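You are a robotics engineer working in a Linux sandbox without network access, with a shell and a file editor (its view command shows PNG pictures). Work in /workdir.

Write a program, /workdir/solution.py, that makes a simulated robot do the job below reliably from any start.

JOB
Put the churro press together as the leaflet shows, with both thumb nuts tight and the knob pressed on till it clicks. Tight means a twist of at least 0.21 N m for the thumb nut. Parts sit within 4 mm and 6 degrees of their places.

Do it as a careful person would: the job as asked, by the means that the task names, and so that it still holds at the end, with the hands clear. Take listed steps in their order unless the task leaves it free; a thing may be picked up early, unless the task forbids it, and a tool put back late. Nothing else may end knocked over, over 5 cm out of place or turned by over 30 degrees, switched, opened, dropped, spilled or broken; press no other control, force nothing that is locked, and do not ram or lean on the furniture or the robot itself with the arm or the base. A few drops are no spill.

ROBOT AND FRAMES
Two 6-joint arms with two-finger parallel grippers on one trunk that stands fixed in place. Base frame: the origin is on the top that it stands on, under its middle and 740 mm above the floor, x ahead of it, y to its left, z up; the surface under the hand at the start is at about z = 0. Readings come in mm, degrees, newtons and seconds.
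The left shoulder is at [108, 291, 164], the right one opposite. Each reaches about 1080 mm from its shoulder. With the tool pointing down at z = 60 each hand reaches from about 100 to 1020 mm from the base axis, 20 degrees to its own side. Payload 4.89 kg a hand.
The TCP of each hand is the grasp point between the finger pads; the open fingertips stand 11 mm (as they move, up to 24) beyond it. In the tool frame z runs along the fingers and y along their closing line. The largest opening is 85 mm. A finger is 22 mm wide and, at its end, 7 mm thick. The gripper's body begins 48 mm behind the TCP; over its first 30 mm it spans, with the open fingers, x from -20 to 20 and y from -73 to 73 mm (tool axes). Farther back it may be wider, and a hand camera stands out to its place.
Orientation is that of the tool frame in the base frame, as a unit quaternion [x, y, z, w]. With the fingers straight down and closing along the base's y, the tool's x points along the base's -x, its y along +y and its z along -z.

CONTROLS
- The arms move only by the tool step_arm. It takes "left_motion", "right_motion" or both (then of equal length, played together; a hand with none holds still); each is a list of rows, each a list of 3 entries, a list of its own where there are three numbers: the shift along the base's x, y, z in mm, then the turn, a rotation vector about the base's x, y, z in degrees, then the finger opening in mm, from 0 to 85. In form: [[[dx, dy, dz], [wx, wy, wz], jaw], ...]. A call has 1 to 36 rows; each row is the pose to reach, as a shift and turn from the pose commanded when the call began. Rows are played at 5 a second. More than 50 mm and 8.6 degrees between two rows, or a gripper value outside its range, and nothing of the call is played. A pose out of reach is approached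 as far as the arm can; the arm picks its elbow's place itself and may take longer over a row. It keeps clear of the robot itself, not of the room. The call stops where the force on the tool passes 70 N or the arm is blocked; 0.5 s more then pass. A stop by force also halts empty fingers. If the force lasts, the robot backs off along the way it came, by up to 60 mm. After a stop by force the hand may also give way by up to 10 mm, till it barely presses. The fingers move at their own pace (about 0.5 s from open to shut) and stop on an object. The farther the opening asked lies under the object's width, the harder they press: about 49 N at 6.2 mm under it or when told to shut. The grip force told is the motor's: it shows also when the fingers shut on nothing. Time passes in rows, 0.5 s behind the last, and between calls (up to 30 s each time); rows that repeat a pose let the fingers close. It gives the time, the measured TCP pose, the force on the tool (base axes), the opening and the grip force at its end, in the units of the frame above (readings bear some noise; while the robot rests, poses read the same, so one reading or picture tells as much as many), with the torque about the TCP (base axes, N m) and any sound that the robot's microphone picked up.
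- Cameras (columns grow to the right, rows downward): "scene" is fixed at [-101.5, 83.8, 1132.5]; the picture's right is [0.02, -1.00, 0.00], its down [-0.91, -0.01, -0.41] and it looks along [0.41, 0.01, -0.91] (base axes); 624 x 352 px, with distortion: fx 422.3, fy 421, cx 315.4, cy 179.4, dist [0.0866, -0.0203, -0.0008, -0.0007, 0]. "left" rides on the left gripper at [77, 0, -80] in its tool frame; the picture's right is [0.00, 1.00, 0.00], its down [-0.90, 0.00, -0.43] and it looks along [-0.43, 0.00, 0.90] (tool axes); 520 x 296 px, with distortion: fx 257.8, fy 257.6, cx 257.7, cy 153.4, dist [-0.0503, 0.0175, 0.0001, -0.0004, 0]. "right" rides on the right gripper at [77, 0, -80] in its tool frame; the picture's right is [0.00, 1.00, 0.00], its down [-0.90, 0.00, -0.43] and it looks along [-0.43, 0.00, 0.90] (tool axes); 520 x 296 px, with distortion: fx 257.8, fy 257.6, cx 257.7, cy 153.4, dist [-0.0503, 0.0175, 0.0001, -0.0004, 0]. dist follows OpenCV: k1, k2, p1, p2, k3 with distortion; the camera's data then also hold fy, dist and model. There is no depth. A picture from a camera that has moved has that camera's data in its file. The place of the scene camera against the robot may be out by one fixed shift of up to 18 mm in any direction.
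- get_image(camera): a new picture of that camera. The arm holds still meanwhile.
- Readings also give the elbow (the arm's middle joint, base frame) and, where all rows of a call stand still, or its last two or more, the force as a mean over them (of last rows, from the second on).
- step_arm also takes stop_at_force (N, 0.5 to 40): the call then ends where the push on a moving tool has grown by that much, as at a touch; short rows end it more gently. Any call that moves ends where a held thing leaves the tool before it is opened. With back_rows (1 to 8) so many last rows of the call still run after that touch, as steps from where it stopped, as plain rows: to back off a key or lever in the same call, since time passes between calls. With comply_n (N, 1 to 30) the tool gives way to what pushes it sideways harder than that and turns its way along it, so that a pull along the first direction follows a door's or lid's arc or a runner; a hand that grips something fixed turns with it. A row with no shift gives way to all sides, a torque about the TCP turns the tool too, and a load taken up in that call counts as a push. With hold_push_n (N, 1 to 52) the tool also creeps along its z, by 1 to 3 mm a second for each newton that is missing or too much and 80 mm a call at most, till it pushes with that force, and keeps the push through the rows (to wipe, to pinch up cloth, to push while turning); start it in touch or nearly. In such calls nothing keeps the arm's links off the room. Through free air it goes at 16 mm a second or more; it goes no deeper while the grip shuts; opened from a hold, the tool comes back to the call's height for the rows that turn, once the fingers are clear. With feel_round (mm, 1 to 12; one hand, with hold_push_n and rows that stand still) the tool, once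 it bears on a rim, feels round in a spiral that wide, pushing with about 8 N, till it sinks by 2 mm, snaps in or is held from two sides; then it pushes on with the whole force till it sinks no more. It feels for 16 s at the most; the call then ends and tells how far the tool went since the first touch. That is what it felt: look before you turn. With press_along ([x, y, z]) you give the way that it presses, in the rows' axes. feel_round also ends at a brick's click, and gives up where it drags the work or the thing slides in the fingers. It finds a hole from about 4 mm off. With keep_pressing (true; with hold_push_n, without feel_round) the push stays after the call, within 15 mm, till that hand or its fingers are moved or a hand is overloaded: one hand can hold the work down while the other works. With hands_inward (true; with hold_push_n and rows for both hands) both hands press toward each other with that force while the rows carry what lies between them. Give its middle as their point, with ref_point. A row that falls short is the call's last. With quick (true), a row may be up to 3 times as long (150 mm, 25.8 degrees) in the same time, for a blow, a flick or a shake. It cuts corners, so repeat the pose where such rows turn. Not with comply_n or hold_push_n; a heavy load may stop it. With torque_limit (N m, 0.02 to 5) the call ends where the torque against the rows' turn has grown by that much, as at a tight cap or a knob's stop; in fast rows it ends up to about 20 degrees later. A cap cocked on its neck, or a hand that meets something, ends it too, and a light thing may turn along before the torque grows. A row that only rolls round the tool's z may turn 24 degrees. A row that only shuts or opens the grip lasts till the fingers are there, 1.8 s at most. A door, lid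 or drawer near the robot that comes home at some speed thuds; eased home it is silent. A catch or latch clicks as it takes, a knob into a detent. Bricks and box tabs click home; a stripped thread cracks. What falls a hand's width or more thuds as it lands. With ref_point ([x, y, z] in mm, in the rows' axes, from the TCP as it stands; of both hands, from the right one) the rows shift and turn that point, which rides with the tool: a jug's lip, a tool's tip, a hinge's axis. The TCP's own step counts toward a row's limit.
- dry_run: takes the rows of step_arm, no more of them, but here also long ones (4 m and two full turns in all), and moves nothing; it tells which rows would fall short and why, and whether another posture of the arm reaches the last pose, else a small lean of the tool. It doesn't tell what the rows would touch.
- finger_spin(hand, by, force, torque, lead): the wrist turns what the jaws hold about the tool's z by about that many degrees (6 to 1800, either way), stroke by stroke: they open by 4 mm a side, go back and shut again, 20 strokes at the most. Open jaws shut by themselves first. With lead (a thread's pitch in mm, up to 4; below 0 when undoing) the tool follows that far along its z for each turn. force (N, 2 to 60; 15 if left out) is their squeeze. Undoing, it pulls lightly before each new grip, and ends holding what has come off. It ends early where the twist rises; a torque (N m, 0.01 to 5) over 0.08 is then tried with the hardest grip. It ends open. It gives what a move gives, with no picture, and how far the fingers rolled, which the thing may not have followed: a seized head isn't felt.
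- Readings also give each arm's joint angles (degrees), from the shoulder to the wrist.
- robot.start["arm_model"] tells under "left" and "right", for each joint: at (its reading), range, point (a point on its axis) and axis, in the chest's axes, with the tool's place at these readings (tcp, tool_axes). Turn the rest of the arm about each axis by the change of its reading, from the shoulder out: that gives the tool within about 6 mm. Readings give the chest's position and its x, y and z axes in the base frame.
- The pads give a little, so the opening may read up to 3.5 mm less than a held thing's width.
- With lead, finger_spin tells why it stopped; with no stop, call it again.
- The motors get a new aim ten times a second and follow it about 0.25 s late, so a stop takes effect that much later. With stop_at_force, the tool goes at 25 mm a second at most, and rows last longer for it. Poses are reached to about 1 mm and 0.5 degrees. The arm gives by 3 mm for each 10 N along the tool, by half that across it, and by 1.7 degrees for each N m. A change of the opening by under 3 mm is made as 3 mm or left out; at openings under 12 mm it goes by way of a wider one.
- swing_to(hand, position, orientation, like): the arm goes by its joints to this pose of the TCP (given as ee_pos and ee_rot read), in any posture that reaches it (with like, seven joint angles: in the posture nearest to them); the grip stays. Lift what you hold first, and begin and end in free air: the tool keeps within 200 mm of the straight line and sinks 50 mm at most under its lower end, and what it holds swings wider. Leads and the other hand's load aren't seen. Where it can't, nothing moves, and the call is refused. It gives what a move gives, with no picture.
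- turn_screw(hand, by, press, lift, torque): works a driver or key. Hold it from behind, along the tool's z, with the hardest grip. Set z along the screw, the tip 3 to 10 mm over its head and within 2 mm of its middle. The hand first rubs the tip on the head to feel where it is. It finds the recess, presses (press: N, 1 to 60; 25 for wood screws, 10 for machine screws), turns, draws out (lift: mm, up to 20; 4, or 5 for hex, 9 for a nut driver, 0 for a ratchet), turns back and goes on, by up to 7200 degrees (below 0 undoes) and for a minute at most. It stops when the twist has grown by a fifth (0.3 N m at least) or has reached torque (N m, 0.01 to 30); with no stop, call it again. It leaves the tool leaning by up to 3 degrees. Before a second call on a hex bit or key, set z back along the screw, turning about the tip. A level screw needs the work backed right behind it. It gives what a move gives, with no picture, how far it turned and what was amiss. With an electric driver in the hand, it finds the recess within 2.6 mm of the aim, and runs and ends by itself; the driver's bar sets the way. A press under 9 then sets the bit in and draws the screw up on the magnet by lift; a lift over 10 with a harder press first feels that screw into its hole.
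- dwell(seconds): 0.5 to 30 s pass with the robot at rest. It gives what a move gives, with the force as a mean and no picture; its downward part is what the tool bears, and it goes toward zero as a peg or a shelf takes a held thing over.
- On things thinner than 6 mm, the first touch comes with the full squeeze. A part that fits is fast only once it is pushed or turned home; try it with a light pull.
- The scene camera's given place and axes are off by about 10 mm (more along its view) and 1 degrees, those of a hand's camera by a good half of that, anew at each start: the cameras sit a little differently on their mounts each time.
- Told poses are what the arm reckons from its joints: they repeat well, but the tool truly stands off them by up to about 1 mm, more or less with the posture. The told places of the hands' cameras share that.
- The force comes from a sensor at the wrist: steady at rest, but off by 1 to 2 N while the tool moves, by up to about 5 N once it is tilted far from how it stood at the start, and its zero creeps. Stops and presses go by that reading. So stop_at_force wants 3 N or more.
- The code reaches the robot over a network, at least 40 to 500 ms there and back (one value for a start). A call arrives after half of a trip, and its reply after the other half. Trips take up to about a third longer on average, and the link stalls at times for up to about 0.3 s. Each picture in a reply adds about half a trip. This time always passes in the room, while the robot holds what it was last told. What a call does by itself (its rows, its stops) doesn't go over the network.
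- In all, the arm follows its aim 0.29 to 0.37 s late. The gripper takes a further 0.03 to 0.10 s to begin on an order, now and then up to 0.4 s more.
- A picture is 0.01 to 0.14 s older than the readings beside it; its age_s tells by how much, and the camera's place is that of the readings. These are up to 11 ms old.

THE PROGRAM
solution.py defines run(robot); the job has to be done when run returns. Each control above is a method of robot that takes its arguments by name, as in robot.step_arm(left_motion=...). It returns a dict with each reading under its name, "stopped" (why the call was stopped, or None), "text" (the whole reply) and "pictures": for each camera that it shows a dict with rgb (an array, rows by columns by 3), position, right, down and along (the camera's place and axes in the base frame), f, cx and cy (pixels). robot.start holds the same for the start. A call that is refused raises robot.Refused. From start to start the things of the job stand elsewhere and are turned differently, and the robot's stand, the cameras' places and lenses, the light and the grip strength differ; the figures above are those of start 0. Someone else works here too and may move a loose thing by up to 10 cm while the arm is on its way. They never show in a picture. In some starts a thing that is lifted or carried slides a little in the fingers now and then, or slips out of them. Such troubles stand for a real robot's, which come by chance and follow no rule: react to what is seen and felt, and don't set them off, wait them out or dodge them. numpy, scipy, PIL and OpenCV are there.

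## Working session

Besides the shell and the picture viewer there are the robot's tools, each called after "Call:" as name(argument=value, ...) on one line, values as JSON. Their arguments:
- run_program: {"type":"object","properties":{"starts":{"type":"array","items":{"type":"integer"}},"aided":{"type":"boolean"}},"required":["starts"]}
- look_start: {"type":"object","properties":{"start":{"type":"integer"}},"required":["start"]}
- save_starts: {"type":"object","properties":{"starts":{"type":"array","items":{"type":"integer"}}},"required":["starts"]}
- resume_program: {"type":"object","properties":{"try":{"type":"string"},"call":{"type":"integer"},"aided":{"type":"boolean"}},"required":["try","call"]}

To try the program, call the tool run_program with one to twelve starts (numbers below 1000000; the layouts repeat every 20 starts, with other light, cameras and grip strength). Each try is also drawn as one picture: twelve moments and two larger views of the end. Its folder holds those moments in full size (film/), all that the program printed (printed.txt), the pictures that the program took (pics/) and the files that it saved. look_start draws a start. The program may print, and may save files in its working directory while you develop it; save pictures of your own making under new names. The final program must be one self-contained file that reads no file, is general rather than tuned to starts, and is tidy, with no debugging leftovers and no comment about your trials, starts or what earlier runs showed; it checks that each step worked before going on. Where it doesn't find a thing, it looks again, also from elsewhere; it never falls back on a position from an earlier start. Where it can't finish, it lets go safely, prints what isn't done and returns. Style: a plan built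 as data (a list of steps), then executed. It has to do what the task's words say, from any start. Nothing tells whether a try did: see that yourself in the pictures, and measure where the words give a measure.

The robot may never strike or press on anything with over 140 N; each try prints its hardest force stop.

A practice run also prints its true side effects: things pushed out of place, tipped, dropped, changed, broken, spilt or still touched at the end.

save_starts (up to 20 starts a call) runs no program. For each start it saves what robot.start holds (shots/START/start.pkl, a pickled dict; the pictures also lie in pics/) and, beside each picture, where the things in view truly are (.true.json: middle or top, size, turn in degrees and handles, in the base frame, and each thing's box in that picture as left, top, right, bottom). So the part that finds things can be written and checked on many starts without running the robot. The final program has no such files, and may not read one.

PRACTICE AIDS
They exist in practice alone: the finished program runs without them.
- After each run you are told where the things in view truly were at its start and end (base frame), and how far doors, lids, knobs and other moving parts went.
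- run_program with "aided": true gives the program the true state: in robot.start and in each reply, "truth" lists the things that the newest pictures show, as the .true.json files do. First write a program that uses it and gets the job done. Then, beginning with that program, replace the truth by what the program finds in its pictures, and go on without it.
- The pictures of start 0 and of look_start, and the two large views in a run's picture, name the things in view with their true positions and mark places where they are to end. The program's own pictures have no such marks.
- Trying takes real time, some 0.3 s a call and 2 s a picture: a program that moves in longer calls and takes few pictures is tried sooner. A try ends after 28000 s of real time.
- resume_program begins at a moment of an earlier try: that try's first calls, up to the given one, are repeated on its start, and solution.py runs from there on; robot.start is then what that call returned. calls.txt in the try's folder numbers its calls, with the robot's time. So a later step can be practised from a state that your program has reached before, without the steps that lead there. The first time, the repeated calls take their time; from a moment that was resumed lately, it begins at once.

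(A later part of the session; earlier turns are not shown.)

```bash
cd /workdir/dev; cat src/20_vision.py
```

```text
# ---------------------------------------------------------------- pictures and edge fitting

HANDS = ("left", "right")
MOUNT = pose((77, 0, -79), (0, -25.47, 0)) @ pose(turn=(0, 0, 90))      # of a hand camera in the tool frame


def told_camera(picture):
    return np.vstack([np.transpose([picture[name] for name in ("right", "down", "along", "position")]), (0, 0, 0, 1)])


def edge_field(image, blur, where=True):
    """Per pixel, the direction across the edge as a complex number of twice its angle, up to 1 in size."""
    dx, dy = (cv2.Sobel(image, cv2.CV_32F, *order, scale=1 / 8) for order in ((1, 0), (0, 1)))
    add = np.ones((1, 3), np.float32)
    xx, xy, yy = (cv2.GaussianBlur(cv2.transform(each, add), (0, 0), blur) for each in (dx * dx, dx * dy, dy * dy))
    brightness = cv2.blur(cv2.transform(image, add / 3), (9, 9))
    floor = 3 * np.median((xx + yy)[where].ravel()[::7]) + (0.04 * brightness) ** 2
    return (xx - yy + 2j * xy) / (xx + yy + floor + 1e-9)


class View:
    """A picture of a hand camera, with what is known of the moment when it was taken."""

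    def __init__(self, picture, hand, tool, jaw, mount_errors, robot_shape):
        self.hand, self.tool, self.mount_errors = hand, tool, mount_errors
        self.image = cv2.GaussianBlur(picture["rgb"].astype(np.float32) / 255, (0, 0), 0.6)
        self.size = np.array(self.image.shape[1::-1])
        self.focal = np.array([picture["f"], picture.get("fy", picture["f"])])
        self.centre = np.array([picture["cx"], picture["cy"]])
        self.radial = picture.get("dist", (0, 0))[:2]
        self.hand_shape = fingers(jaw)
        self.in_the_way = [(self.hand_shape, self.tool), (robot_shape, np.eye(4))]
        self.fields = {}

    def camera(self, error=None):
        """The camera's true pose, given the error of its mount as a shift and a turn."""
        error = self.mount_errors[self.hand] if error is None else error
        return self.tool @ MOUNT @ pose(error[:3], error[3:6])

    def distortion(self, flat):
        square = np.minimum((flat ** 2).sum(-1, keepdims=True), 3)
        return 1 + square * (self.radial[0] + square * self.radial[1])

    def pixels(self, points):
        """Projects points given in the camera's frame."""
        flat = points[..., :2] / np.maximum(points[..., 2:], 1)
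        return flat * self.distortion(flat) * self.focal + self.centre

    def on_level(self, pixels, z):
        """Where the rays through these pixels meet the level plane at this height."""
        flat = seen = (pixels - self.centre) / self.focal
        for _ in range(4):
            flat = seen / self.distortion(flat)
        camera = self.camera()
        rays = np.c_[flat, np.ones(len(flat))] @ camera[:3, :3].T
        return camera[:2, 3] + rays[:, :2] * (z - camera[2, 3]) / np.minimum(rays[:, 2:], -1e-3)

    def within(self, pixels):
        return ((pixels > 3) & (pixels < self.size - 4)).all(-1)

    def unhidden(self, points, blockers, margin=1.0):
        """Which points of the base frame are in the picture, and behind none of the (shape, pose) pairs."""
        camera = self.camera()
        shown = self.within(self.pixels(moved(inv(camera), points)))
        for shape, frame in blockers:
            back = inv(frame)
            shown &= ~shape.hides(moved(back, points), moved(back, camera[:3, 3]), margin)
        return shown

    def clear_sight(self, blockers):
        """A picture that is 1 where the table's level is in plain view and 0 elsewhere."""
        pixels = grid(np.arange(2, self.size[1], 4), np.arange(2, self.size[0], 4))[:, ::-1]
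        points = np.c_[self.on_level(pixels, 10), np.full(len(pixels), 10)]
        shown = self.unhidden(points, [*blockers, *self.in_the_way]).reshape(-1, (self.size[0] + 1) // 4)
        return cv2.resize(cv2.erode(shown.astype(np.float32), None), self.size)

    def outline(self, shape, frame, blockers=(), spacing=3.0):
        """The visible edge points and tangents of a shape at a pose, in the shape's frame."""
        eye = moved(inv(frame), self.camera()[:3, 3])
        points, tangents = shape.outline(eye, spacing * norm(eye - (0, 0, 30)) / self.focal[0])
        if shape is not self.hand_shape:
            blockers = [*blockers, *self.in_the_way]
        shown = self.unhidden(moved(frame, points), blockers)
        return points[shown], tangents[shown]

    def trace(self, points, tangents):
        """The pixels and pixel normals of edge points given in the camera's frame."""
        pixels = self.pixels(points)
        return pixels, unit(self.pixels(points + 0.3 * tangents) - pixels)[..., ::-1] * (1, -1)

    @staticmethod
    def sample(image, pixels):
        return cv2.remap(image, pixels.astype(np.float32), None, cv2.INTER_LINEAR)

    def support(self, points, tangents, blur=0.7):
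        """How clearly, up to 1, an edge runs through each point; these are in the camera's frame."""
        pixels, normals = self.trace(points, tangents)
        columns, rows = np.moveaxis(np.rint(pixels).clip(0, self.size - 1).astype(int), -1, 0)
        if blur not in self.fields:
            self.fields[blur] = edge_field(self.image, blur)
        return (self.fields[blur][rows, columns] * (normals @ (1, -1j)) ** 2).real * self.within(pixels)

    def nearest_edges(self, pixels, normals, reach):
        """The offset along each normal of the likeliest edge within reach, and its weight up to 1."""
        steps = spread(reach + 1.5, 0.25)
        across = pixels[:, None] + normals[:, None] * steps[:, None]
        along = (normals[:, ::-1] * (1, -1))[:, None]
        profile = sum(self.sample(self.image, across + k * along) for k in (-1, 0, 1)) / 3
        slope = norm(profile[:, 4:] - profile[:, :-4], axis=2)
        before, here, after, steps = slope[:, :-4], slope[:, 2:-2], slope[:, 4:], steps[4:-4]
        peaks = (here >= slope[:, 1:-3]) & (here > slope[:, 3:-1])
        merit = peaks * here * np.exp(-0.5 * (steps / reach) ** 2)
        best = np.arange(len(pixels)), merit.argmax(1)
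        shift = 0.25 * (before - after)[best] / np.minimum((before - 2 * here + after)[best], -1e-6)
        level = 0.12 * profile.mean((1, 2)) + 0.02
        return steps[best[1]] + shift.clip(-0.25, 0.25), (merit[best] > 0) * (here[best] / level).clip(0, 1) ** 1.5


@dataclass
class Target:
    """A shape to be matched in a view; its pose, and perhaps the mount's error, follow from the unknowns."""
    view: View
    shape: Shape
    place: callable
    blockers: list = field(default_factory=list)
    mount_error: callable = lambda unknowns: None

    def to_camera(self, unknowns):
        return inv(self.view.camera(self.mount_error(unknowns))) @ self.place(unknowns)

    def outline(self, unknowns, spacing=3.0):
        return self.view.outline(self.shape, self.place(unknowns), self.blockers, spacing)


def best_guess(targets, guesses, blur, spacing=5.0):
    """The guess whose outlines lie best on edges; the outlines are those of the middle guess."""
    score = np.zeros(len(guesses))
    for target in targets:
        points, tangents = target.outline(guesses[len(guesses) // 2], spacing)
        for first in range(0, len(guesses) if len(points) else 0, 2000):
            frames = np.array([target.to_camera(guess) for guess in guesses[first:first + 2000]])
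            turns = frames[:, :3, :3].transpose(0, 2, 1)
            score[first:first + 2000] += target.view.support(
                points @ turns + frames[:, None, :3, 3], tangents @ turns, blur).sum(1)
    return guesses[score.argmax()]


def fit_edges(targets, start, doubt, reaches=(3, 2, 1.5), expected=None):
    """Refines the unknowns till the outlines lie on the edges; doubt is how far each may be from the expected."""
    unknowns = np.array(start, float)
    expected = unknowns if expected is None else expected
    for reach in reaches:
        matches = []
        for target in targets:
            points, tangents = target.outline(unknowns)
            if len(points):
                frame = target.to_camera(unknowns)
                pixels, normals = target.view.trace(moved(frame, points), tangents @ frame[:3, :3].T)
                offsets, weights = target.view.nearest_edges(pixels, normals, reach)
                matches.append((target, points, pixels + normals * offsets[:, None], normals, weights))

        def misfit(values):
            residuals = [2 * (values - expected) / doubt]
            for target, points, edges, normals, weights in matches:
                gap = ((target.view.pixels(moved(target.to_camera(values), points)) - edges) * normals).sum(1)
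                residuals.append(weights * np.sign(gap) * np.sqrt(np.log1p((gap / (0.2 * reach)) ** 2)))
            return np.concatenate(residuals)

        unknowns = least_squares(misfit, unknowns, max_nfev=10, xtol=1e-5).x
    return unknowns


def clarity(targets, unknowns):
    """The mean edge support of the outlines, up to 1, and the number of points behind it."""
    found = []
    for target in targets:
        points, tangents = target.outline(unknowns)
        frame = target.to_camera(unknowns)
        found.extend(target.view.support(moved(frame, points), tangents @ frame[:3, :3].T))
    return (np.mean(found) if found else 0.0), len(found)


@dataclass
class Match:
    frame: np.ndarray
    merit: float    # up to 1: how well the pictures bear the pose out
    count: int      # of the edge points in view


def refine(views, shape, frame, doubt, blockers=(), about=None, roughly=False):
    """Fits a shape's pose, which may be off by the doubts along and round the axes of the frame `about`."""
    about = pose(frame[:3, 3]) if about is None else about
    free, inner = np.eye(6)[np.nonzero(doubt)], inv(about) @ frame

    def place(unknowns):
        return about @ pose(*np.split(unknowns @ free, 2)) @ inner

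    targets = [Target(view, shape, place, blockers) for view in views]
    unknowns = best_guess(targets, grid(*(spread(reach, 2.5 if roughly else 1.5) for reach in free @ doubt)), 1.2)
    if not roughly:
        unknowns = fit_edges(targets, unknowns, free @ doubt, (2.5, 2, 1.5), np.zeros(len(free)))
    return Match(place(unknowns), *clarity(targets, unknowns))


def calibrate_roughly(views):
    """Finds the shift of a hand camera on its mount from where the fingers show."""
    errors, hand = views[0].mount_errors, views[0].hand
    targets = [Target(view, view.hand_shape, lambda u, view=view: view.tool, [], lambda u: np.r_[u, 0, 0, 0])
               for view in views]
    shift = best_guess(targets, grid(spread(18, 1.5), spread(18, 1.5), spread(30, 3)), 2.0, spacing=3)
    errors[hand] = np.r_[shift, 0, 0, 0]
    errors[hand] = np.r_[fit_edges(targets, shift, 10.0, (4, 3, 2)), 0, 0, 0]


def calibrate(views, stand, blockers=()):
    """Fits a hand camera's mount error and the stand's pose to views of the stand and of the fingers."""
    error = views[0].mount_errors[views[0].hand]
    on_fingers = [Target(view, view.hand_shape, lambda u, view=view: view.tool, [], lambda u: u[:6]) for view in views]
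    on_stand = [Target(view, STAND, lambda u: upright(*u[6:]), blockers, lambda u: u[:6]) for view in views]
    tcp = inv(MOUNT)[:3, 3]
    turns = grid(spread(1.6, 0.4), spread(1.6, 0.4), [0])
    swings = np.c_[np.cross(tcp, np.radians(turns)), turns, np.zeros((len(turns), 4))]
    shifts = grid(*[[0]] * 6, spread(10, 2.5), spread(10, 2.5), [0], [0])
    guesses = np.r_[error, stand[:2, 3], 0, bearing(stand[:, 0])] + (swings[:, None] + shifts).reshape(-1, 10)
    unknowns = best_guess(on_stand, guesses, 1.2, spacing=9)
    unknowns = best_guess(on_stand, unknowns + grid(*[[0]] * 6, spread(2, 1), spread(2, 1), [0], spread(4, 1)), 1.0)
    doubt = np.array([15, 15, 20, 1.5, 1.5, 1.5, 50, 50, 0.5, 20])
    for reaches in ((3, 2.5, 2), (1.5, 1.5)):
        expected = unknowns * (0, 0, 0, 0, 0, 0, 1, 1, 0, 1)
        unknowns = fit_edges(on_fingers + on_stand, unknowns, doubt, reaches, expected)
    (merit, count), (finger_merit, _) = clarity(on_stand, unknowns), clarity(on_fingers, unknowns)
    return unknowns[:6], Match(upright(*unknowns[6:]), min(merit, finger_merit), count)
```

```bash
cd /workdir/dev; cat src/25_overlay.py; cat src/30_arms.py
```

```text
class Overlay:
    """Views laid over each other on level planes, on which only the edges at that height agree."""
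    CELL, COARSE = 2.0, 8

    def __init__(self, views, blockers, blur):
        self.views, self.blur, self.layers = views, blur, {}
        self.sights = [view.clear_sight(blockers) for view in views]
        axes = [np.arange(*span, self.CELL * self.COARSE) for span in ((-270, 780), (-800, 800))]
        self.nodes = grid(*axes).reshape(len(axes[0]), len(axes[1]), 2)
        self.corner = self.nodes[0, 0] - self.CELL * (self.COARSE - 1) / 2

    def finer(self, values):
        return cv2.resize(values.astype(np.float32), None, fx=self.COARSE, fy=self.COARSE)

    def layer(self, z):
        if z not in self.layers:
            edges, weights = np.zeros_like(self.finer(self.nodes[..., 0]), np.complex64), 0.15
            for view, sight in zip(self.views, self.sights):
                local = moved(inv(view.camera()), np.insert(self.nodes, 2, z, axis=2))
                pixels = self.finer(view.pixels(local).clip(-500, 1000))
                nearness = (view.camera()[2, 3] - z) / norm(local, axis=2)
                weight = view.sample(sight, pixels) * self.finer(nearness ** 2)
                if (weight > 0.1).sum() > 500:
                    edges += weight * edge_field(view.sample(view.image, pixels), self.blur, weight > 0.1)
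                    weights = weights + weight
            self.layers[z] = edges / weights
        return self.layers[z]

    def peaks(self, shape, yaws, count, rest=np.eye(4), apart=20):
        """The likeliest poses of a shape that rests on the table."""
        points, tangents = shape.outline(moved(inv(rest), (1, 1, 5000)), self.CELL / 2)
        points, tangents = moved(rest, points), tangents @ rest[:3, :3].T
        flat = abs(tangents[:, 2]) < 0.5
        points, tangents = points[flat], tangents[flat]
        half, scores = int(norm(points[:, :2], axis=1).max() / self.CELL) + 2, []
        levels = np.round(points[:, 2] / 4) * 4
        for yaw in yaws:
            turn, score = upright(0, 0, 0, yaw), 0
            cells = np.rint(moved(turn, points)[:, :2] / self.CELL).astype(int) + half
            across = (moved(turn, tangents)[:, :2] @ (1, 1j)) ** 2 / len(points)
            for z in np.unique(levels):
                kernel = np.zeros((2 * half + 1, 2 * half + 1), np.complex64)
                np.add.at(kernel, tuple(cells[levels == z].T), across[levels == z])
                score = score + (cv2.filter2D(self.layer(z).real.copy(), -1, kernel.real.copy(), borderType=0)
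                                 - cv2.filter2D(self.layer(z).imag.copy(), -1, kernel.imag.copy(), borderType=0))
            scores.append(score)
        best, turned = np.max(scores, axis=0), np.argmax(scores, axis=0)
        cells = np.argwhere((best == cv2.dilate(best, np.ones((apart + 1, apart + 1)))) & (best > 0.15))
        cells = cells[np.argsort(-best[tuple(cells.T)])[:count]]
        return [upright(*(self.corner + self.CELL * cell), 0, yaws[turned[tuple(cell)]]) @ rest for cell in cells]


def off_colour(views, kind, frame, blockers):
    """How far the colour of a thing at this pose, set against the table round it, lies outside its kind's."""
    circle = np.c_[(*Shape.circle(10, 2.5), np.zeros(25))]
    face = moved(frame, circle * kind.face[0] + (0, 0, kind.face[1]))
    table = circle * (kind.radius + 14 if frame[2, 3] < 50 else 120) + face.mean(0) * (1, 1, 0)
    ratios = []
    for view in views:
        shown = [points[view.unhidden(points, [*blockers, *view.in_the_way])] for points in (face, table)]
        if min(map(len, shown)) > 6:
            inside, outside = (view.sample(view.image, view.pixels(moved(inv(view.camera()), [points])))[0]
                               for points in shown)
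            red, green, blue = np.log((np.median(inside, 0) + 0.02) / (np.median(outside, 0) + 0.02))
            ratios.append((green, red - green, blue - green))
    tint = np.median(ratios, axis=0) if ratios else kind.tint[0]
    return abs(tint - np.clip(tint, *kind.tint))


def recognise(views, kind, frame, blockers, doubt, colour=(0, 0, 0)):
    """Matches a thing that rests at about this pose; colour tells how much the terms of its tint count."""
    turn = 0 if kind.alike_all_round(frame) else 5
    match = refine(views, kind, frame, (doubt, doubt, 0, 0, 0, turn), blockers, pose(kind.middle(frame)))
    match.merit -= off_colour(views, kind, match.frame, blockers) @ colour
    return match


def identify(views, kind, place, blockers, colour):
    """Tells how a thing lies whose middle is about at this place."""
    views = [view for view in views if view.unhidden(np.array([place]), view.in_the_way)[0]][-4:] or views[:1]
    matches = []
    for rest in kind.rests():
        rough = [refine(views, kind, upright(*place[:2], 0, yaw) @ rest, (10, 10, 0, 0, 0, 0), blockers, roughly=True)
                 for yaw in kind.yaws(rest)]
        rough.sort(key=lambda match: -match.merit)
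        matches += [recognise(views, kind, match.frame, blockers, 3, colour) for match in rough[:3]]
    chance = 0.47 * max(match.merit for match in matches)       # an edge that shows less counts against a pose
    return max(matches, key=lambda match: (match.merit - chance) * match.count)


def propped(views, kind, match, blockers):
    """The match itself, or a clearly better one in which the thing rests partly on something else."""
    about = upright(*kind.middle(match.frame), bearing(match.frame[:, 2]))
    turns = (15, 15, 0) if kind.alike_all_round(match.frame) else (0, 15, 3) if kind.round else (10, 10, 1.4)
    other = refine(views, kind, pose((0, 0, 6)) @ match.frame, (1.4, 1.4, 7, *turns), blockers, pose((0, 0, 6)) @ about)
    return other if other.merit > match.merit + 0.07 else match


def shifted(views, kind, match, blockers):
    """Whether a long thing fits clearly better farther along its own length, where its sides look the same."""
    along = upright(*kind.middle(match.frame), bearing(match.frame[:, 2 if kind.round else 0]))
    return kind.extent(match.frame) > 40 and refine(
        views, kind, match.frame, (100, 0, 0, 0, 0, 0), blockers, along, roughly=True).merit > match.merit + 0.1


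def standing(views, overlay, kind, blockers):
    """Matches for a thing that stands upright somewhere on the table."""
    frames = overlay.peaks(kind, kind.yaws(np.eye(4)), 6)
    return [recognise(views, kind, frame, blockers, 2.9, (0.6, 0.6, 0.6)) for frame in frames]


def lying(views, overlay, kind, blockers):
    """Matches for a thing that rests in any way somewhere on the table."""
    places = []
    for rest in kind.rests():
        for frame in overlay.peaks(kind, kind.yaws(rest), 4, rest):
            if all(norm((kind.middle(frame) - place)[:2]) > 8 for place in places):
                places.append(kind.middle(frame))
    return [identify(views, kind, place, blockers, (0.3, 0.6, 0.6)) for place in places]


def find_leaflet(views, overlay, stand):
    """Finds the leaflet by the foot of its front page, then by the side edges that rise from that."""
    sides, blockers, best, found = Shape(lines=LEAFLET.lines[1:]), [(STAND, stand)], 15, None
    for foot in overlay.peaks(LEAFLET, bearing(stand[:, 0]) + spread(21, 1.5), 20, pose((0, -97, 0)), apart=60):
        for frame in (foot, foot @ upright(0, 194, 0, 180)):
            on_sides, on_all = ([Target(view, shape, lambda u: frame @ upright(u[0], u[1], 0, u[2]), blockers)
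                                 for view in views] for shape in (sides, LEAFLET))
            unknowns = best_guess(on_sides, grid(spread(180, 3), [0], spread(1, 1)), 1.5, spacing=9)
            unknowns = fit_edges(on_all, unknowns, np.array([10, 10, 3]), (3, 2))
            score = np.prod(clarity(on_sides, unknowns)) * clarity(on_all, unknowns)[0] ** 2
            if score > best:
                best, found = score, on_all[0].place(unknowns)
    return found


# ---------------------------------------------------------------- arms

FLIP = pose(turn=(0, 180, 0))       # from a hand's frame (z up, camera behind its x) to its tool frame
UPPER_ARM, FOREARM, WRIST_OFFSET, WRIST_LINK, TOOL_LENGTH = 425, 392, 134, 100, 242
FULL_STRETCH = UPPER_ARM + FOREARM - 12
MAST = Shape(tubes=[(0, 0, 50, 0, 0, 140), (-55, 0, 35, 0, 0, 1200)])
INWARD = 80                         # how far an arm may swing towards the mast


def hand_pose(spot):
    """A spot is (x, y, z, yaw, pitch, roll) of the TCP; with no pitch and roll the fingers point down."""
    return upright(*spot[:4]) @ pose(turn=(0, -spot[4], 0)) @ pose(turn=(spot[5], 0, 0))


def spot_of(frame, near_yaw):
    pitch, roll = np.arctan2(frame[2, 0], norm(frame[2, 1:3])), np.arctan2(frame[2, 1], frame[2, 2])
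    return np.r_[frame[:3, 3], near_yaw + wrapped(bearing(frame[:, 0]) - near_yaw), np.degrees([pitch, roll])]


def raised(spot, by):
    return spot + (0, 0, by, 0, 0, 0)


def at_height(spot, z):
    return raised(spot, z - spot[2])


@cache
def gripper_balls(jaw):
    """Balls (x, y, z, radius) in the hand's frame that cover the gripper and its camera."""
    tip, half = -fingertip(jaw), jaw / 2
    balls = [(0, 0, 122, 39), (-83, 0, 92, 21), (-55, 0, 108, 11), (42, 0, 94, 17), (42, 0, 112, 17)]
    for side in (-1, 1):
        balls += [(x, side * (half + 3.5), tip + z, 4.5) for x in (-7, 0, 7) for z in (4, 12, 22, 32)]
        balls += [(x, side * (half + 9), tip + z, 6) for x in (-4, 4) for z in (18, 30)]
        balls += [(x, side * y, z, 11) for x in (-6, 6) for y, z in
                  ((half + 6, tip + 48), (half + 18, tip + 48), (half / 2 + 38, tip + 70), (58, tip + 93))]
        balls += [(0, side * y, z, 20) for y, z in ((12, 68), (22, 84))]
    return np.array(balls, float)


def hull_balls(kind, frame):
    return np.insert(moved(frame, kind.hull()), 3, 0, axis=1)


def laden_balls(kind, grip):
    """The gripper with a thing in its jaws; grip is the thing's pose in the hand's frame."""
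    return np.vstack([gripper_balls(kind.width), hull_balls(kind, grip)])


def placed(spot, balls):
    return np.c_[moved(hand_pose(spot), balls[:, :3]), balls[:, 3]]


def lowest(balls):
    return (balls[:, 2] - balls[:, 3]).min()


def beads(start, end, radius):
    count = int(norm(end - start) / (0.8 * radius)) + 2
    return np.c_[np.linspace(start, end, count), np.full(count, radius)]


def gap_between(balls, others):
    return (cdist(balls[:, :3], others[:, :3]) - balls[:, 3:] - others[:, 3]).min()


def gap_to(balls, solids):
    """The least gap between the balls and the (shape, pose) pairs."""
    gaps = [shape.gaps(moved(inv(frame), balls[:, :3])) - balls[:, 3] for shape, frame in solids]
    return np.min(gaps, initial=1000)


def through(spots, stride=40.0):
    """The spots, a stride apart at most, on straight lines from the first of the given ones through the rest."""
    path = []
    for start, end in zip(spots, spots[1:]):
        count = int(np.ceil(max(1, norm((end - start)[:3]) / stride, abs(end - start)[3:].sum() / 8)))
        path += list(np.linspace(start, end, count + 1)[1:])
    return path


class Arm:
    """One arm: where its links stand at a spot, and the calls that move it."""

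    def __init__(self, robot, hand):
        self.robot, self.hand, self.reading = robot, hand, robot.start
        self.side = 1 if hand == "left" else -1
        self.base = np.add(robot.start["chest position"], robot.start["arm_model"][hand]["point"][0])
        self.jaw = min(85.0, self.width())
        self.spot = self.spot_for(self.measured())
        self.settled = False                # whether a picture's data have confirmed the spot
        self.mounts = []                    # per picture, the camera's told pose on the tool
        self.stand = None                   # the stand's pose as this arm reckons it, once it has looked closely
        self.load = self.grip = None        # the thing in the jaws, and its pose in the hand's frame
        self.sounds = []                    # what the microphone picked up during its moves

    def read(self, name):
        return np.array(self.reading[f"{self.hand}_{name}"], float)

    def width(self):
        return float(self.read("grip_width"))

    def measured(self):
        return pose(self.read("ee_pos"), Rotation.from_quat(self.read("ee_rot")).as_rotvec(degrees=True)) @ FLIP

    def locate(self, picture):
        """The tool's pose by a picture's camera data, which are less noisy than the readings."""
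        self.mounts.append(inv(self.measured() @ FLIP) @ told_camera(picture))
        tool = told_camera(picture) @ inv(np.mean(self.mounts, axis=0))
        self.spot = self.spot + (spot_of(tool @ FLIP, self.spot[3]) - self.spot) * (0.4 if self.settled else 1)
        self.settled = True
        return tool

    def balls(self):
        return laden_balls(self.load.kind, self.grip) if self.load else gripper_balls(self.jaw)

    def heading(self, frame):
        """The direction of the arm's plane with the hand at this pose."""
        reach = (moved(frame, (0, 0, TOOL_LENGTH)) - self.base)[:2]
        return bearing(reach) + self.side * np.degrees(np.arcsin(min(1.0, WRIST_OFFSET / norm(reach))))

    def spot_for(self, frame):
        return spot_of(frame, self.heading(frame))

    def polar(self, spot):
        """A spot as (heading, the wrist's reach, z, yaw from the heading, pitch, roll)."""
        frame = hand_pose(spot)
        heading = self.heading(frame)
        reach = (moved(frame, (0, 0, TOOL_LENGTH)) - self.base) @ upright(0, 0, 0, heading)[:3, 0]
        return np.r_[heading, reach, spot[2], spot[3] - heading, spot[4:]]

    def cartesian(self, polar):
        heading, reach, z, yaw = polar[:4]
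        wrist = moved(upright(*self.base, heading), (reach, -self.side * WRIST_OFFSET, 0))
        spot = np.r_[wrist[:2], z, heading + yaw, polar[4:]]
        spot[:2] -= TOOL_LENGTH * hand_pose(spot)[:2, 2]
        return spot

    def sweep(self, polars):
        """The spots on a way through these polar places, which swings round the arm's base."""
        path = [self.cartesian(polars[0])]
        for start, end in zip(polars, polars[1:]):
            turn, reach, rise, yaw, pitch, roll = end - start
            length = norm((np.radians(turn) * (max(start[1], end[1]) + 60), reach, rise)) + 4.3 * abs(pitch)
            count = int(np.ceil(max(1, length / 38, (abs(turn + yaw) + abs(pitch) + abs(roll)) / 7.9)))
            path += [self.cartesian(polar) for polar in np.linspace(start, end, count + 1)[1:]]
        return path

    def shoulder(self, heading):
        return beads(self.base, moved(upright(*self.base, heading), (0, -150 * self.side, 0)), 62)

    def links(self, spot):
        """Per link from the foot to the gripper, balls that cover it; None where the arm can't take the spot."""
        frame = hand_pose(spot)
        wrist, heading = moved(frame, (0, 0, TOOL_LENGTH)), self.heading(frame)
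        ahead, up = upright(0, 0, 0, heading)[:3, 0], np.array([0, 0, 1.0])
        inward = self.side * np.array([ahead[1], -ahead[0], 0])
        link = self.side * unit(np.cross(frame[:3, 2], inward))
        knuckle = wrist - WRIST_LINK * link
        reach = knuckle - WRIST_OFFSET * inward - self.base
        span = norm(reach)
        twist = max(abs(spot[3] - heading), abs(bearing(link @ frame[:3, :3])))
        if twist > 168 or self.side * heading < -INWARD or reach @ ahead < 40 or not 135 < span < FULL_STRETCH:
            return None
        rise = np.arctan2(reach[2], reach @ ahead) + np.arccos(
            (UPPER_ARM ** 2 + span ** 2 - FOREARM ** 2) / (2 * UPPER_ARM * span))
        elbow = self.base + UPPER_ARM * (np.cos(rise) * ahead + np.sin(rise) * up)
        return [beads(self.base * (1, 1, 0), self.base, 66), self.shoulder(heading),
                beads(self.base + 138 * inward, elbow + 138 * inward, 50),
                beads(elbow + 150 * inward, elbow + 10 * inward, 62), beads(elbow, self.base + reach, 44),
                beads(self.base + reach, knuckle, 46), beads(knuckle, wrist, 46),
                beads(wrist, moved(frame, (0, 0, 150)), 44)]

    def body(self, spot, hand_balls):
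        return np.vstack([*(self.links(spot) or ()), placed(spot, hand_balls)])

    def play(self, path, jaw=None, retreating=False, **stop_at):
        """Runs through the spots, a row each; tells whether the stop that was asked for came."""
        self.jaw = self.jaw if jaw is None else float(jaw)
        for first in range(0, len(path), 36):
            start, spots = self.spot, path[first:first + 36]
            turns = Rotation.from_matrix([(hand_pose(spot) @ inv(hand_pose(start)))[:3, :3] for spot in spots])
            rows = [[(spot - start)[:3].tolist(), turn.tolist(), self.jaw]
                    for spot, turn in zip(spots, turns.as_rotvec(degrees=True))]
            self.reading = self.robot.step_arm(**{f"{self.hand}_motion": rows}, **stop_at)
            self.spot = spots[-1].copy()
            self.sounds += [self.reading["heard"]] if "heard" in self.reading else []
            stop, short = self.reading["stopped"] or "", "out of reach" in self.reading["text"]
            if "row's line" in stop and np.allclose(at_height(self.spot, start[2]), start):
                self.spot[2] = self.measured()[2, 3]
            elif stop or short:
                self.spot, self.settled = self.spot_for(self.measured()), False
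            if self.load and abs(self.width() - self.load.kind.width) > 4:
                raise Setback(f"the {self.load.kind.name} slipped out of the fingers")
            if "blocked" in stop and not retreating:
                passed = [start, *spots[:norm(np.subtract(spots, self.spot), axis=1).argmin()]]
                self.play(through([self.spot, *passed[:-4:-1]]), retreating=True)
            if short or stop and "asked" not in stop:
                raise Setback(f"the {self.hand} arm " + (stop or "fell short"))
            if stop:
                return True
        return False

    def feel_to(self, spot, force=6.0, stride=5.0):
        """Goes slowly to the spot; tells whether it touched something first."""
        return self.play(through([self.spot, spot], stride), stop_at_force=force)

    def set_jaw(self, jaw):
        self.play([self.spot] * 2, jaw)
```

```bash
cd /workdir/dev; cat src/40_cell.py; cat src/45_scout.py
```

```text
# ---------------------------------------------------------------- the work cell: what stands where, and ways round it

CORNER = Shape(boxes=[((-2000, 435, 0), (2000, 2000, 2000)), ((745, -2000, 0), (2000, 2000, 2000))])
SIDES = Shape(boxes=[CORNER.boxes[1], ((-2000, -2000, 0), (-745, 2000, 2000))])
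TABLE = (640, 430)      # half its size, about the stand and in the stand's axes
LOOK_HEIGHT = 235       # of the TCP: the fingers stay over all loose parts
CEILING = 480
BERTH = 50              # a part is raised this far from the stand


@dataclass(eq=False)
class Thing:
    kind: Shape
    frame: np.ndarray = None        # None while it is held or missing
    last_seen: np.ndarray = None    # where to look first when it is missing
    fastened: bool = False          # screwed tight or clicked on
    fixed: bool = False             # seen to be home on the press

    def top(self):
        return moved(self.frame, self.kind.hull())[:, 2].max()


class Cell:
    """Keeps track of the things and the arms, and moves the arms clear of them and of each other."""

    def __init__(self, robot):
        self.robot = robot
        self.arms = [Arm(robot, hand) for hand in HANDS]
        self.stand, self.leaflet = Thing(STAND, fixed=True), Thing(LEAFLET)
        self.parts = [Thing(kind) for kind in (NOZZLE, BARREL, PLUNGER, YOKE, NUT, NUT, KNOB)]
        self.loose = [Thing(RING), *self.parts]
        self.things = [self.stand, self.leaflet, *self.loose]

    def other(self, arm):
        return self.arms[arm is self.arms[0]]

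    def solids(self, ignoring=()):
        return [(thing.kind, thing.frame) for thing in self.things if thing.frame is not None and thing not in ignoring]

    def room(self):
        """The mast, and the walls as far as they are known: one is behind the leaflet and one to its right."""
        if self.stand.frame is None:
            return [(MAST, np.eye(4))]
        if self.leaflet.frame is None:
            return [(MAST, np.eye(4)), (SIDES, self.stand.frame)]
        behind = moved(inv(self.stand.frame), self.leaflet.frame[:3, 3])[1] > 0
        return [(MAST, np.eye(4)), (CORNER, self.stand.frame @ upright(0, 0, 0, 0 if behind else 180))]

    def clearance(self, arm, spot, hand_balls, ignoring=(), floor=0):
        """The gap between the arm and the things; -inf where it can't be or meets the floor, the room or itself."""
        links, hand = arm.links(spot), placed(spot, hand_balls)
        if links is None or lowest(hand) < floor or lowest(np.vstack(links[4:])) < 15:
            return -np.inf
        balls = np.vstack([np.vstack(links[1:]) + (0, 0, 0, 8), hand])
        firm = min(gap_between(hand, np.vstack(links[:5])) - 25,
                   gap_between(np.vstack(links[5:]), np.vstack(links[:3])) - 44, gap_to(balls, self.room()) + 4)
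        return min(firm + 2, gap_to(balls, self.solids(ignoring))) if firm > 0 else -np.inf

    def column_gap(self, arm, spot, hand_balls, ignoring=()):
        """The least clearance on the way straight down to the spot."""
        gaps = [self.clearance(arm, spot, hand_balls, ignoring)]
        for rise in (20, 45, 75, 110, 150):
            if gaps[-1] > 0 and arm.links(raised(spot, rise)) is not None:
                gaps.append(self.clearance(arm, raised(spot, rise), hand_balls, ignoring))
        return min(gaps)

    def route(self, arm, start, goal, hand_balls, ignoring=(), avoid=None):
        """The lowest clear way from over the start to over the goal, or None; avoid is the other arm's body."""
        def lifted(spot, height):
            while height > spot[2] and arm.links(at_height(spot, height)) is None:
                height -= 15
            return at_height(spot, max(height, spot[2]))

        def gap(spot):
            if avoid is not None and gap_between(arm.body(spot, hand_balls), avoid) < least_apart:
                return -np.inf
            return self.clearance(arm, spot, hand_balls, ignoring, floor=20)

        headings = np.linspace(arm.polar(start)[0], arm.polar(goal)[0], 25)
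        enough = min(20, gap_to(np.vstack([arm.shoulder(heading) for heading in headings]), self.solids(ignoring)) - 9)
        best, found = 2, None
        if enough < best:
            return None
        least_apart = 0 if avoid is None else min(30, gap_between(arm.body(start, hand_balls), avoid) - 3)
        for height in np.arange(min(start[2], goal[2]), max(CEILING, start[2], goal[2]) + 1, 25):
            first, last = (arm.polar(lifted(spot, height)) for spot in (start, goal))
            for reach, shares in ((0, ()), (300, (0.5,)), (480, (0.5,)), (300, (0, 1)), (200, (0, 1))):
                middle = [first + share * (last - first) for share in shares]
                middle = [np.r_[polar[0], reach, height, polar[3:]] for polar in middle]
                path, least = arm.sweep([first, *middle, last]), np.inf
                if all((least := min(least, gap(spot))) > best for spot in [path[0], *path[:0:-1]]):
                    best, found = least + 2, through([start, *path])
                    if least >= enough:
                        return found
        return found

    def kept_low(self, arm, path):
        """The same way, rising only shortly before it must: a part that slips out falls no farther than need be."""
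        def cramped(spot):
            from_press = gap_to(hull_balls(arm.load.kind, hand_pose(spot) @ arm.grip), [(STAND, self.stand.frame)])
            return from_press < BERTH * (path[-1][2] > 150) or self.clearance(arm, spot, arm.balls(), floor=20) < 18

        level = [spot for spot, before in zip(path, [arm.spot, *path]) if norm(at_height(spot - before, 0)) > 0.01]
        lowered = [arm.spot]
        for index, spot in enumerate(level):
            z = lowered[-1][2]
            while z < spot[2] and any(cramped(at_height(ahead, z)) for ahead in [lowered[-1], *level[index:index + 2]]):
                z = min(z + 20, spot[2])
            lowered += [at_height(lowered[-1], z)] * int(z > lowered[-1][2]) + [at_height(spot, z)]
        return lowered

    def parking(self, arm, spots, hand_balls, ignoring=()):
        """The way, empty if need be, by which the other arm gets clear of these spots; None if there is none."""
        other = self.other(arm)
        swept = np.vstack([arm.body(spot, hand_balls) for spot in spots])
        swept = swept[np.unique(np.rint(swept / 12), axis=0, return_index=True)[1]]
        here, now = other.polar(other.spot), gap_between(other.body(other.spot, other.balls()), swept)
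        if now > 45:
            return []
        places = []
        for turn, reach, z in grid(spread(105, 15), (180, 300, 430, 580), (360, 500)):
            spot = other.cartesian(np.r_[here[0] + turn, reach, z, np.clip(here[3], -150, 150), 0, 0])
            if self.clearance(other, spot, other.balls(), ignoring) > 12:
                apart = gap_between(other.body(spot, other.balls()), swept)
                if apart > max(25, now + 5):
                    places.append((abs(turn) / 5 - min(apart, 100), spot))
        for _, spot in sorted(places, key=lambda place: place[0])[:20]:
            path = self.route(other, other.spot, spot, other.balls(), ignoring, arm.body(arm.spot, arm.balls()))
            if path:
                return path + through([path[-1], spot])
        return [] if now > 25 else None

    def travel(self, arm, goal, onward=()):
        """Moves the arm to the goal, with the other one out of the way, also of the spots that come next."""
        path = self.route(arm, arm.spot, goal, arm.balls())
        if path and arm.load:
            path = self.kept_low(arm, path)
            path = through([*path, at_height(goal, max(goal[2], path[-1][2]))], 30)
        parking = path and self.parking(arm, [*path, *through([path[-1], goal]), *onward], arm.balls())
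        if parking is None:
            raise Setback(f"the {arm.hand} arm has no clear way")
        self.other(arm).play(parking)
        arm.play(path)
        if path[-1][2] > goal[2] + 0.1 and arm.feel_to(goal):
            raise Setback(f"the {arm.hand} hand touched something on its way down")

    def back_off(self, arm, least=0):
        """Raises the hand slowly till it is clear of the things, and to the least height if there is room."""
        def roomy(spot):
            apart = gap_between(arm.body(spot, arm.balls()), other.body(other.spot, other.balls()))
            return spot[2] < least + 5 and apart > 30 and self.clearance(arm, spot, arm.balls()) > 3

        spot, other = arm.spot, self.other(arm)
        while spot[2] < 420 and arm.links(raised(spot, 10)) is not None and (
                gap_to(placed(spot, arm.balls()), self.solids()) < 12 or roomy(raised(spot, 10))):
            spot = raised(spot, 10)
        if spot[2] > arm.spot[2] and arm.feel_to(spot, force=12):
            raise Setback(f"the {arm.hand} hand caught on something as it rose")

    def drawn_back(self, arm, heading, reach, yaw):
        """A polar place high over the table, as near to this reach as leaves the elbow clear of the walls."""
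        for reach in range(reach, 520, 20):
            elbow = arm.links(arm.cartesian(np.r_[heading, reach, 440, 0, 0, 0]))[3]
            if gap_to(elbow, self.room()) > 15 and (self.stand.frame is not None or abs(elbow[:, 1]).max() < 530):
                break
        return np.r_[heading, reach, 440, yaw, 0, 0]


# ---------------------------------------------------------------- looking for things

class Scout(Cell):
    """Finds the things with the hand cameras, and finds them again when they have moved or fallen."""

    def __init__(self, robot):
        super().__init__(robot)
        self.mount_errors = {hand: np.zeros(6) for hand in HANDS}
        self.decoys = []        # (kind, place) where a closer look did not bear a sighting out

    def look(self, arm):
        picture = self.robot.get_image(camera=arm.hand)["pictures"][arm.hand]
        other = self.other(arm)
        balls = np.vstack([*(arm.links(arm.spot) or ()), other.body(other.spot, other.balls())])
        return View(picture, arm.hand, arm.locate(picture), arm.width(), self.mount_errors,
                    Shape(tubes=MAST.tubes, balls=balls))

    def look_from(self, arm, spots):
        """Yields pictures from those of the spots that the arm can get to."""
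        for spot in spots:
            if self.column_gap(arm, spot, arm.balls()) > 6:
                with suppress(Setback):
                    self.travel(arm, spot)
                    yield self.look(arm)

    @staticmethod
    def aimed(arm, point, distance, yaw, pitch):
        """The spot from which the camera looks at the point; the yaw counts from the arm's heading."""
        frame = hand_pose((0, 0, 0, arm.heading(pose(point)) + yaw, pitch, 0))
        frame[:3, 3] = point - moved(frame @ FLIP @ MOUNT, (0, 0, distance))
        return arm.spot_for(frame)

    def handiest(self, point):
        return sorted(self.arms, key=lambda arm: abs(norm((point - arm.base)[:2]) - 450) + 100 * (arm.stand is None))

    def close_views(self, point, distance, blockers):
        """Up to three pictures of a place from different sides."""
        views, sides = [], []
        for farther, arm, yaw in product((0, 90), self.handiest(point), (-110, 0, 110, 155, 55, -55, -155)):
            spot = self.aimed(arm, point, distance + farther, yaw, 0 if farther else 10)
            eye = (hand_pose(spot) @ FLIP @ MOUNT)[:3, 3]
            hidden = any(shape.hides(moved(inv(at), [point]), moved(inv(at), eye), 3) for shape, at in blockers)
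            if len(views) < 3 and not hidden and all(abs(wrapped(spot[3] - side)) > 40 for side in sides):
                for view in self.look_from(arm, [spot]):
                    views.append(view)
                    sides.append(spot[3])
        return views

    def lookouts(self, near):
        """Batches of pictures: of the given place first, then all round from more and more places."""
        for arm in self.handiest(near) if near is not None else ():
            yield self.look_from(arm, [self.aimed(arm, near * (1, 1, 0), 420, yaw, 0) for yaw in (-90, 0, 90)])
        headings = [arm.polar(arm.spot)[0] for arm in self.arms]
        for reach, heading in ((260, None), (460, None), (400, -30), (400, 25), (300, -60)):
            views = []
            for arm, present in zip(self.arms, headings):
                place = present if heading is None else arm.side * heading, reach
                yaws = spread(150, 75) * (1 if arm.polar(arm.spot)[3] < 0 else -1)
                views += self.look_from(arm, [arm.cartesian(self.drawn_back(arm, *place, yaw)) for yaw in yaws])
            yield views

    def missing(self):
        return [thing for thing in self.loose if thing.frame is None and thing not in [arm.load for arm in self.arms]]

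    def plausible(self, kind, match):
        """Whether a match is over the table and not within something else."""
        middle = kind.middle(match.frame)
        core = np.c_[moved(match.frame, np.outer((0.2, 0.5, 0.8), (0, 0, kind.height))), (-4, 0, -4)]
        return (match.count > 15 and (abs(moved(inv(self.stand.frame), middle)[:2]) < TABLE).all()
                and gap_to(core, self.solids()) > 4)

    def survey(self):
        """The first look round. The arms draw back without swinging, as their shoulders might meet a tall part."""
        for arm in self.arms:
            start = arm.polar(raised(arm.spot, 50))
            arm.play(through([arm.spot, *arm.sweep([start, self.drawn_back(arm, start[0], 260, start[3])])]), 85)
        views = []
        for batch in self.lookouts(None):
            views += batch
            if self.stand.frame is None:
                self.find_stand(views)
            if self.stand.frame is not None:
                self.find_standing(views)
            if not set(self.parts) & set(self.missing()):
                break
        if self.stand.frame is None:
            raise GiveUp("the press's stand was not found")
        for part in self.parts:
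            if part.frame is None:
                self.search(part)

    def find_stand(self, views):
        """Finds the stand, and by it and the fingers how the cameras sit on their mounts."""
        by_hand = {view.hand: [other for other in views if other.hand == view.hand] for view in views}
        for own in by_hand.values():
            calibrate_roughly(own[:5])
        for frame in Overlay(views, [], 2.0).peaks(STAND, np.arange(0, 180, 5), 4):
            fits = {hand: calibrate(own, frame) for hand, own in by_hand.items()}
            fits = {hand: fit for hand, fit in fits.items() if fit[1].merit > 0.48 and fit[1].count > 250}
            if fits:
                self.mount_errors.update({hand: error for hand, (error, _) in fits.items()})
                self.stand.frame = max((match for _, match in fits.values()), key=lambda match: match.count).frame
                return

    def find_standing(self, views):
        """Finds the leaflet and the things that stand upright; the clearest matches claim their places first."""
        if self.leaflet.frame is None:
            self.leaflet.frame = find_leaflet(views, Overlay(views, self.solids(), 1.2), self.stand.frame)
        overlay = Overlay(views, self.solids(), 1.2)
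        sightings = [(kind, match) for kind in dict.fromkeys(thing.kind for thing in self.missing())
                     for match in standing(views, overlay, kind, self.solids())]
        for kind, match in sorted(sightings, key=lambda sighting: -sighting[1].merit):
            wanted = [thing for thing in self.missing() if thing.kind is kind]
            if wanted and match.merit > 0.4 and self.plausible(kind, match):
                wanted[0].frame = match.frame

    def lose(self, thing, near):
        thing.frame, thing.last_seen, thing.fixed = None, np.array(near[:3]), False

    def search(self, thing):
        """Looks for a missing thing, however it may lie, till it is found or no place to look from is left."""
        views, near = [], thing.last_seen
        for batch in map(list, self.lookouts(near)):
            views = views[-6:] + batch
            if batch:
                self.find_knocked(views)
                self.find_lying(thing, views)
            if thing.frame is not None:
                return
        thing.last_seen = None

    def find_knocked(self, views):
        """Finds again the things that are plainly no longer where they were."""
        for thing in self.loose:
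            if thing.frame is not None and not thing.fixed:
                match = recognise(views, thing.kind, thing.frame, self.solids([thing]), 4.5)
                if match.count > 60 and match.merit < 0.25:
                    self.lose(thing, thing.frame[:3, 3])
                    self.find_lying(thing, views)

    def find_lying(self, thing, views):
        """Looks closely at the likeliest sightings of a missing thing, till one is borne out."""
        def promise(match):
            middle = kind.middle(match.frame)
            letdowns = sum(other is kind and norm(place - middle) < 15 for other, place in self.decoys)
            away = 0 if thing.last_seen is None else norm((middle - thing.last_seen)[:2])
            return (match.merit - 0.15 - 0.13 * letdowns) * np.sqrt(match.count) / (1 + away / 400)

        kind, solids = thing.kind, self.solids()
        matches = [match for match in lying(views, Overlay(views, solids, 1.2), kind, solids)
                   if self.plausible(kind, match) and promise(match) > 1]
        for match in sorted(matches, key=promise, reverse=True)[:3]:
            thing.frame, middle = match.frame, kind.middle(match.frame)
            close = self.close_views(middle, 205 + kind.height / 2, solids)
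            if close:
                match = propped(close, kind, identify(close, kind, middle, solids, (0.1, 0.3, 0.3)), solids)
            thing.frame = None
            if match.merit > (0.38 if close else 0.55) and self.plausible(kind, match):
                floor = PLATE[2] * (abs(moved(inv(self.stand.frame), middle)[:2]) < PLATE[:2]).all()
                thing.frame = pose((0, 0, max(0, floor - lowest(hull_balls(kind, match.frame))))) @ match.frame
                return
            self.decoys.append((kind, middle))

    def calibrate_closely(self, arm):
        """Looks at the stand from all round, for the accuracy that setting parts into it takes."""
        point, views = moved(self.stand.frame, (0, 0, 90)), []
        distance = 310 if any(part.kind is PLUNGER and part.fixed for part in self.parts) else 265
        for looks in (((-100, 0), (-20, -20), (30, 10), (110, -10), (0, 0)), ((60, 0), (-60, 10), (150, 0), (-140, 0))):
            views += self.look_from(arm, [self.aimed(arm, point, distance, *look) for look in looks])
            if len(views) > 3:
                error, match = calibrate(views, self.stand.frame, self.solids([self.stand]))
                if match.merit > 0.45:
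                    self.mount_errors[arm.hand], arm.stand = error, match.frame
                    return
        raise Setback(f"the {arm.hand} camera gave no clear picture of the stand")
```

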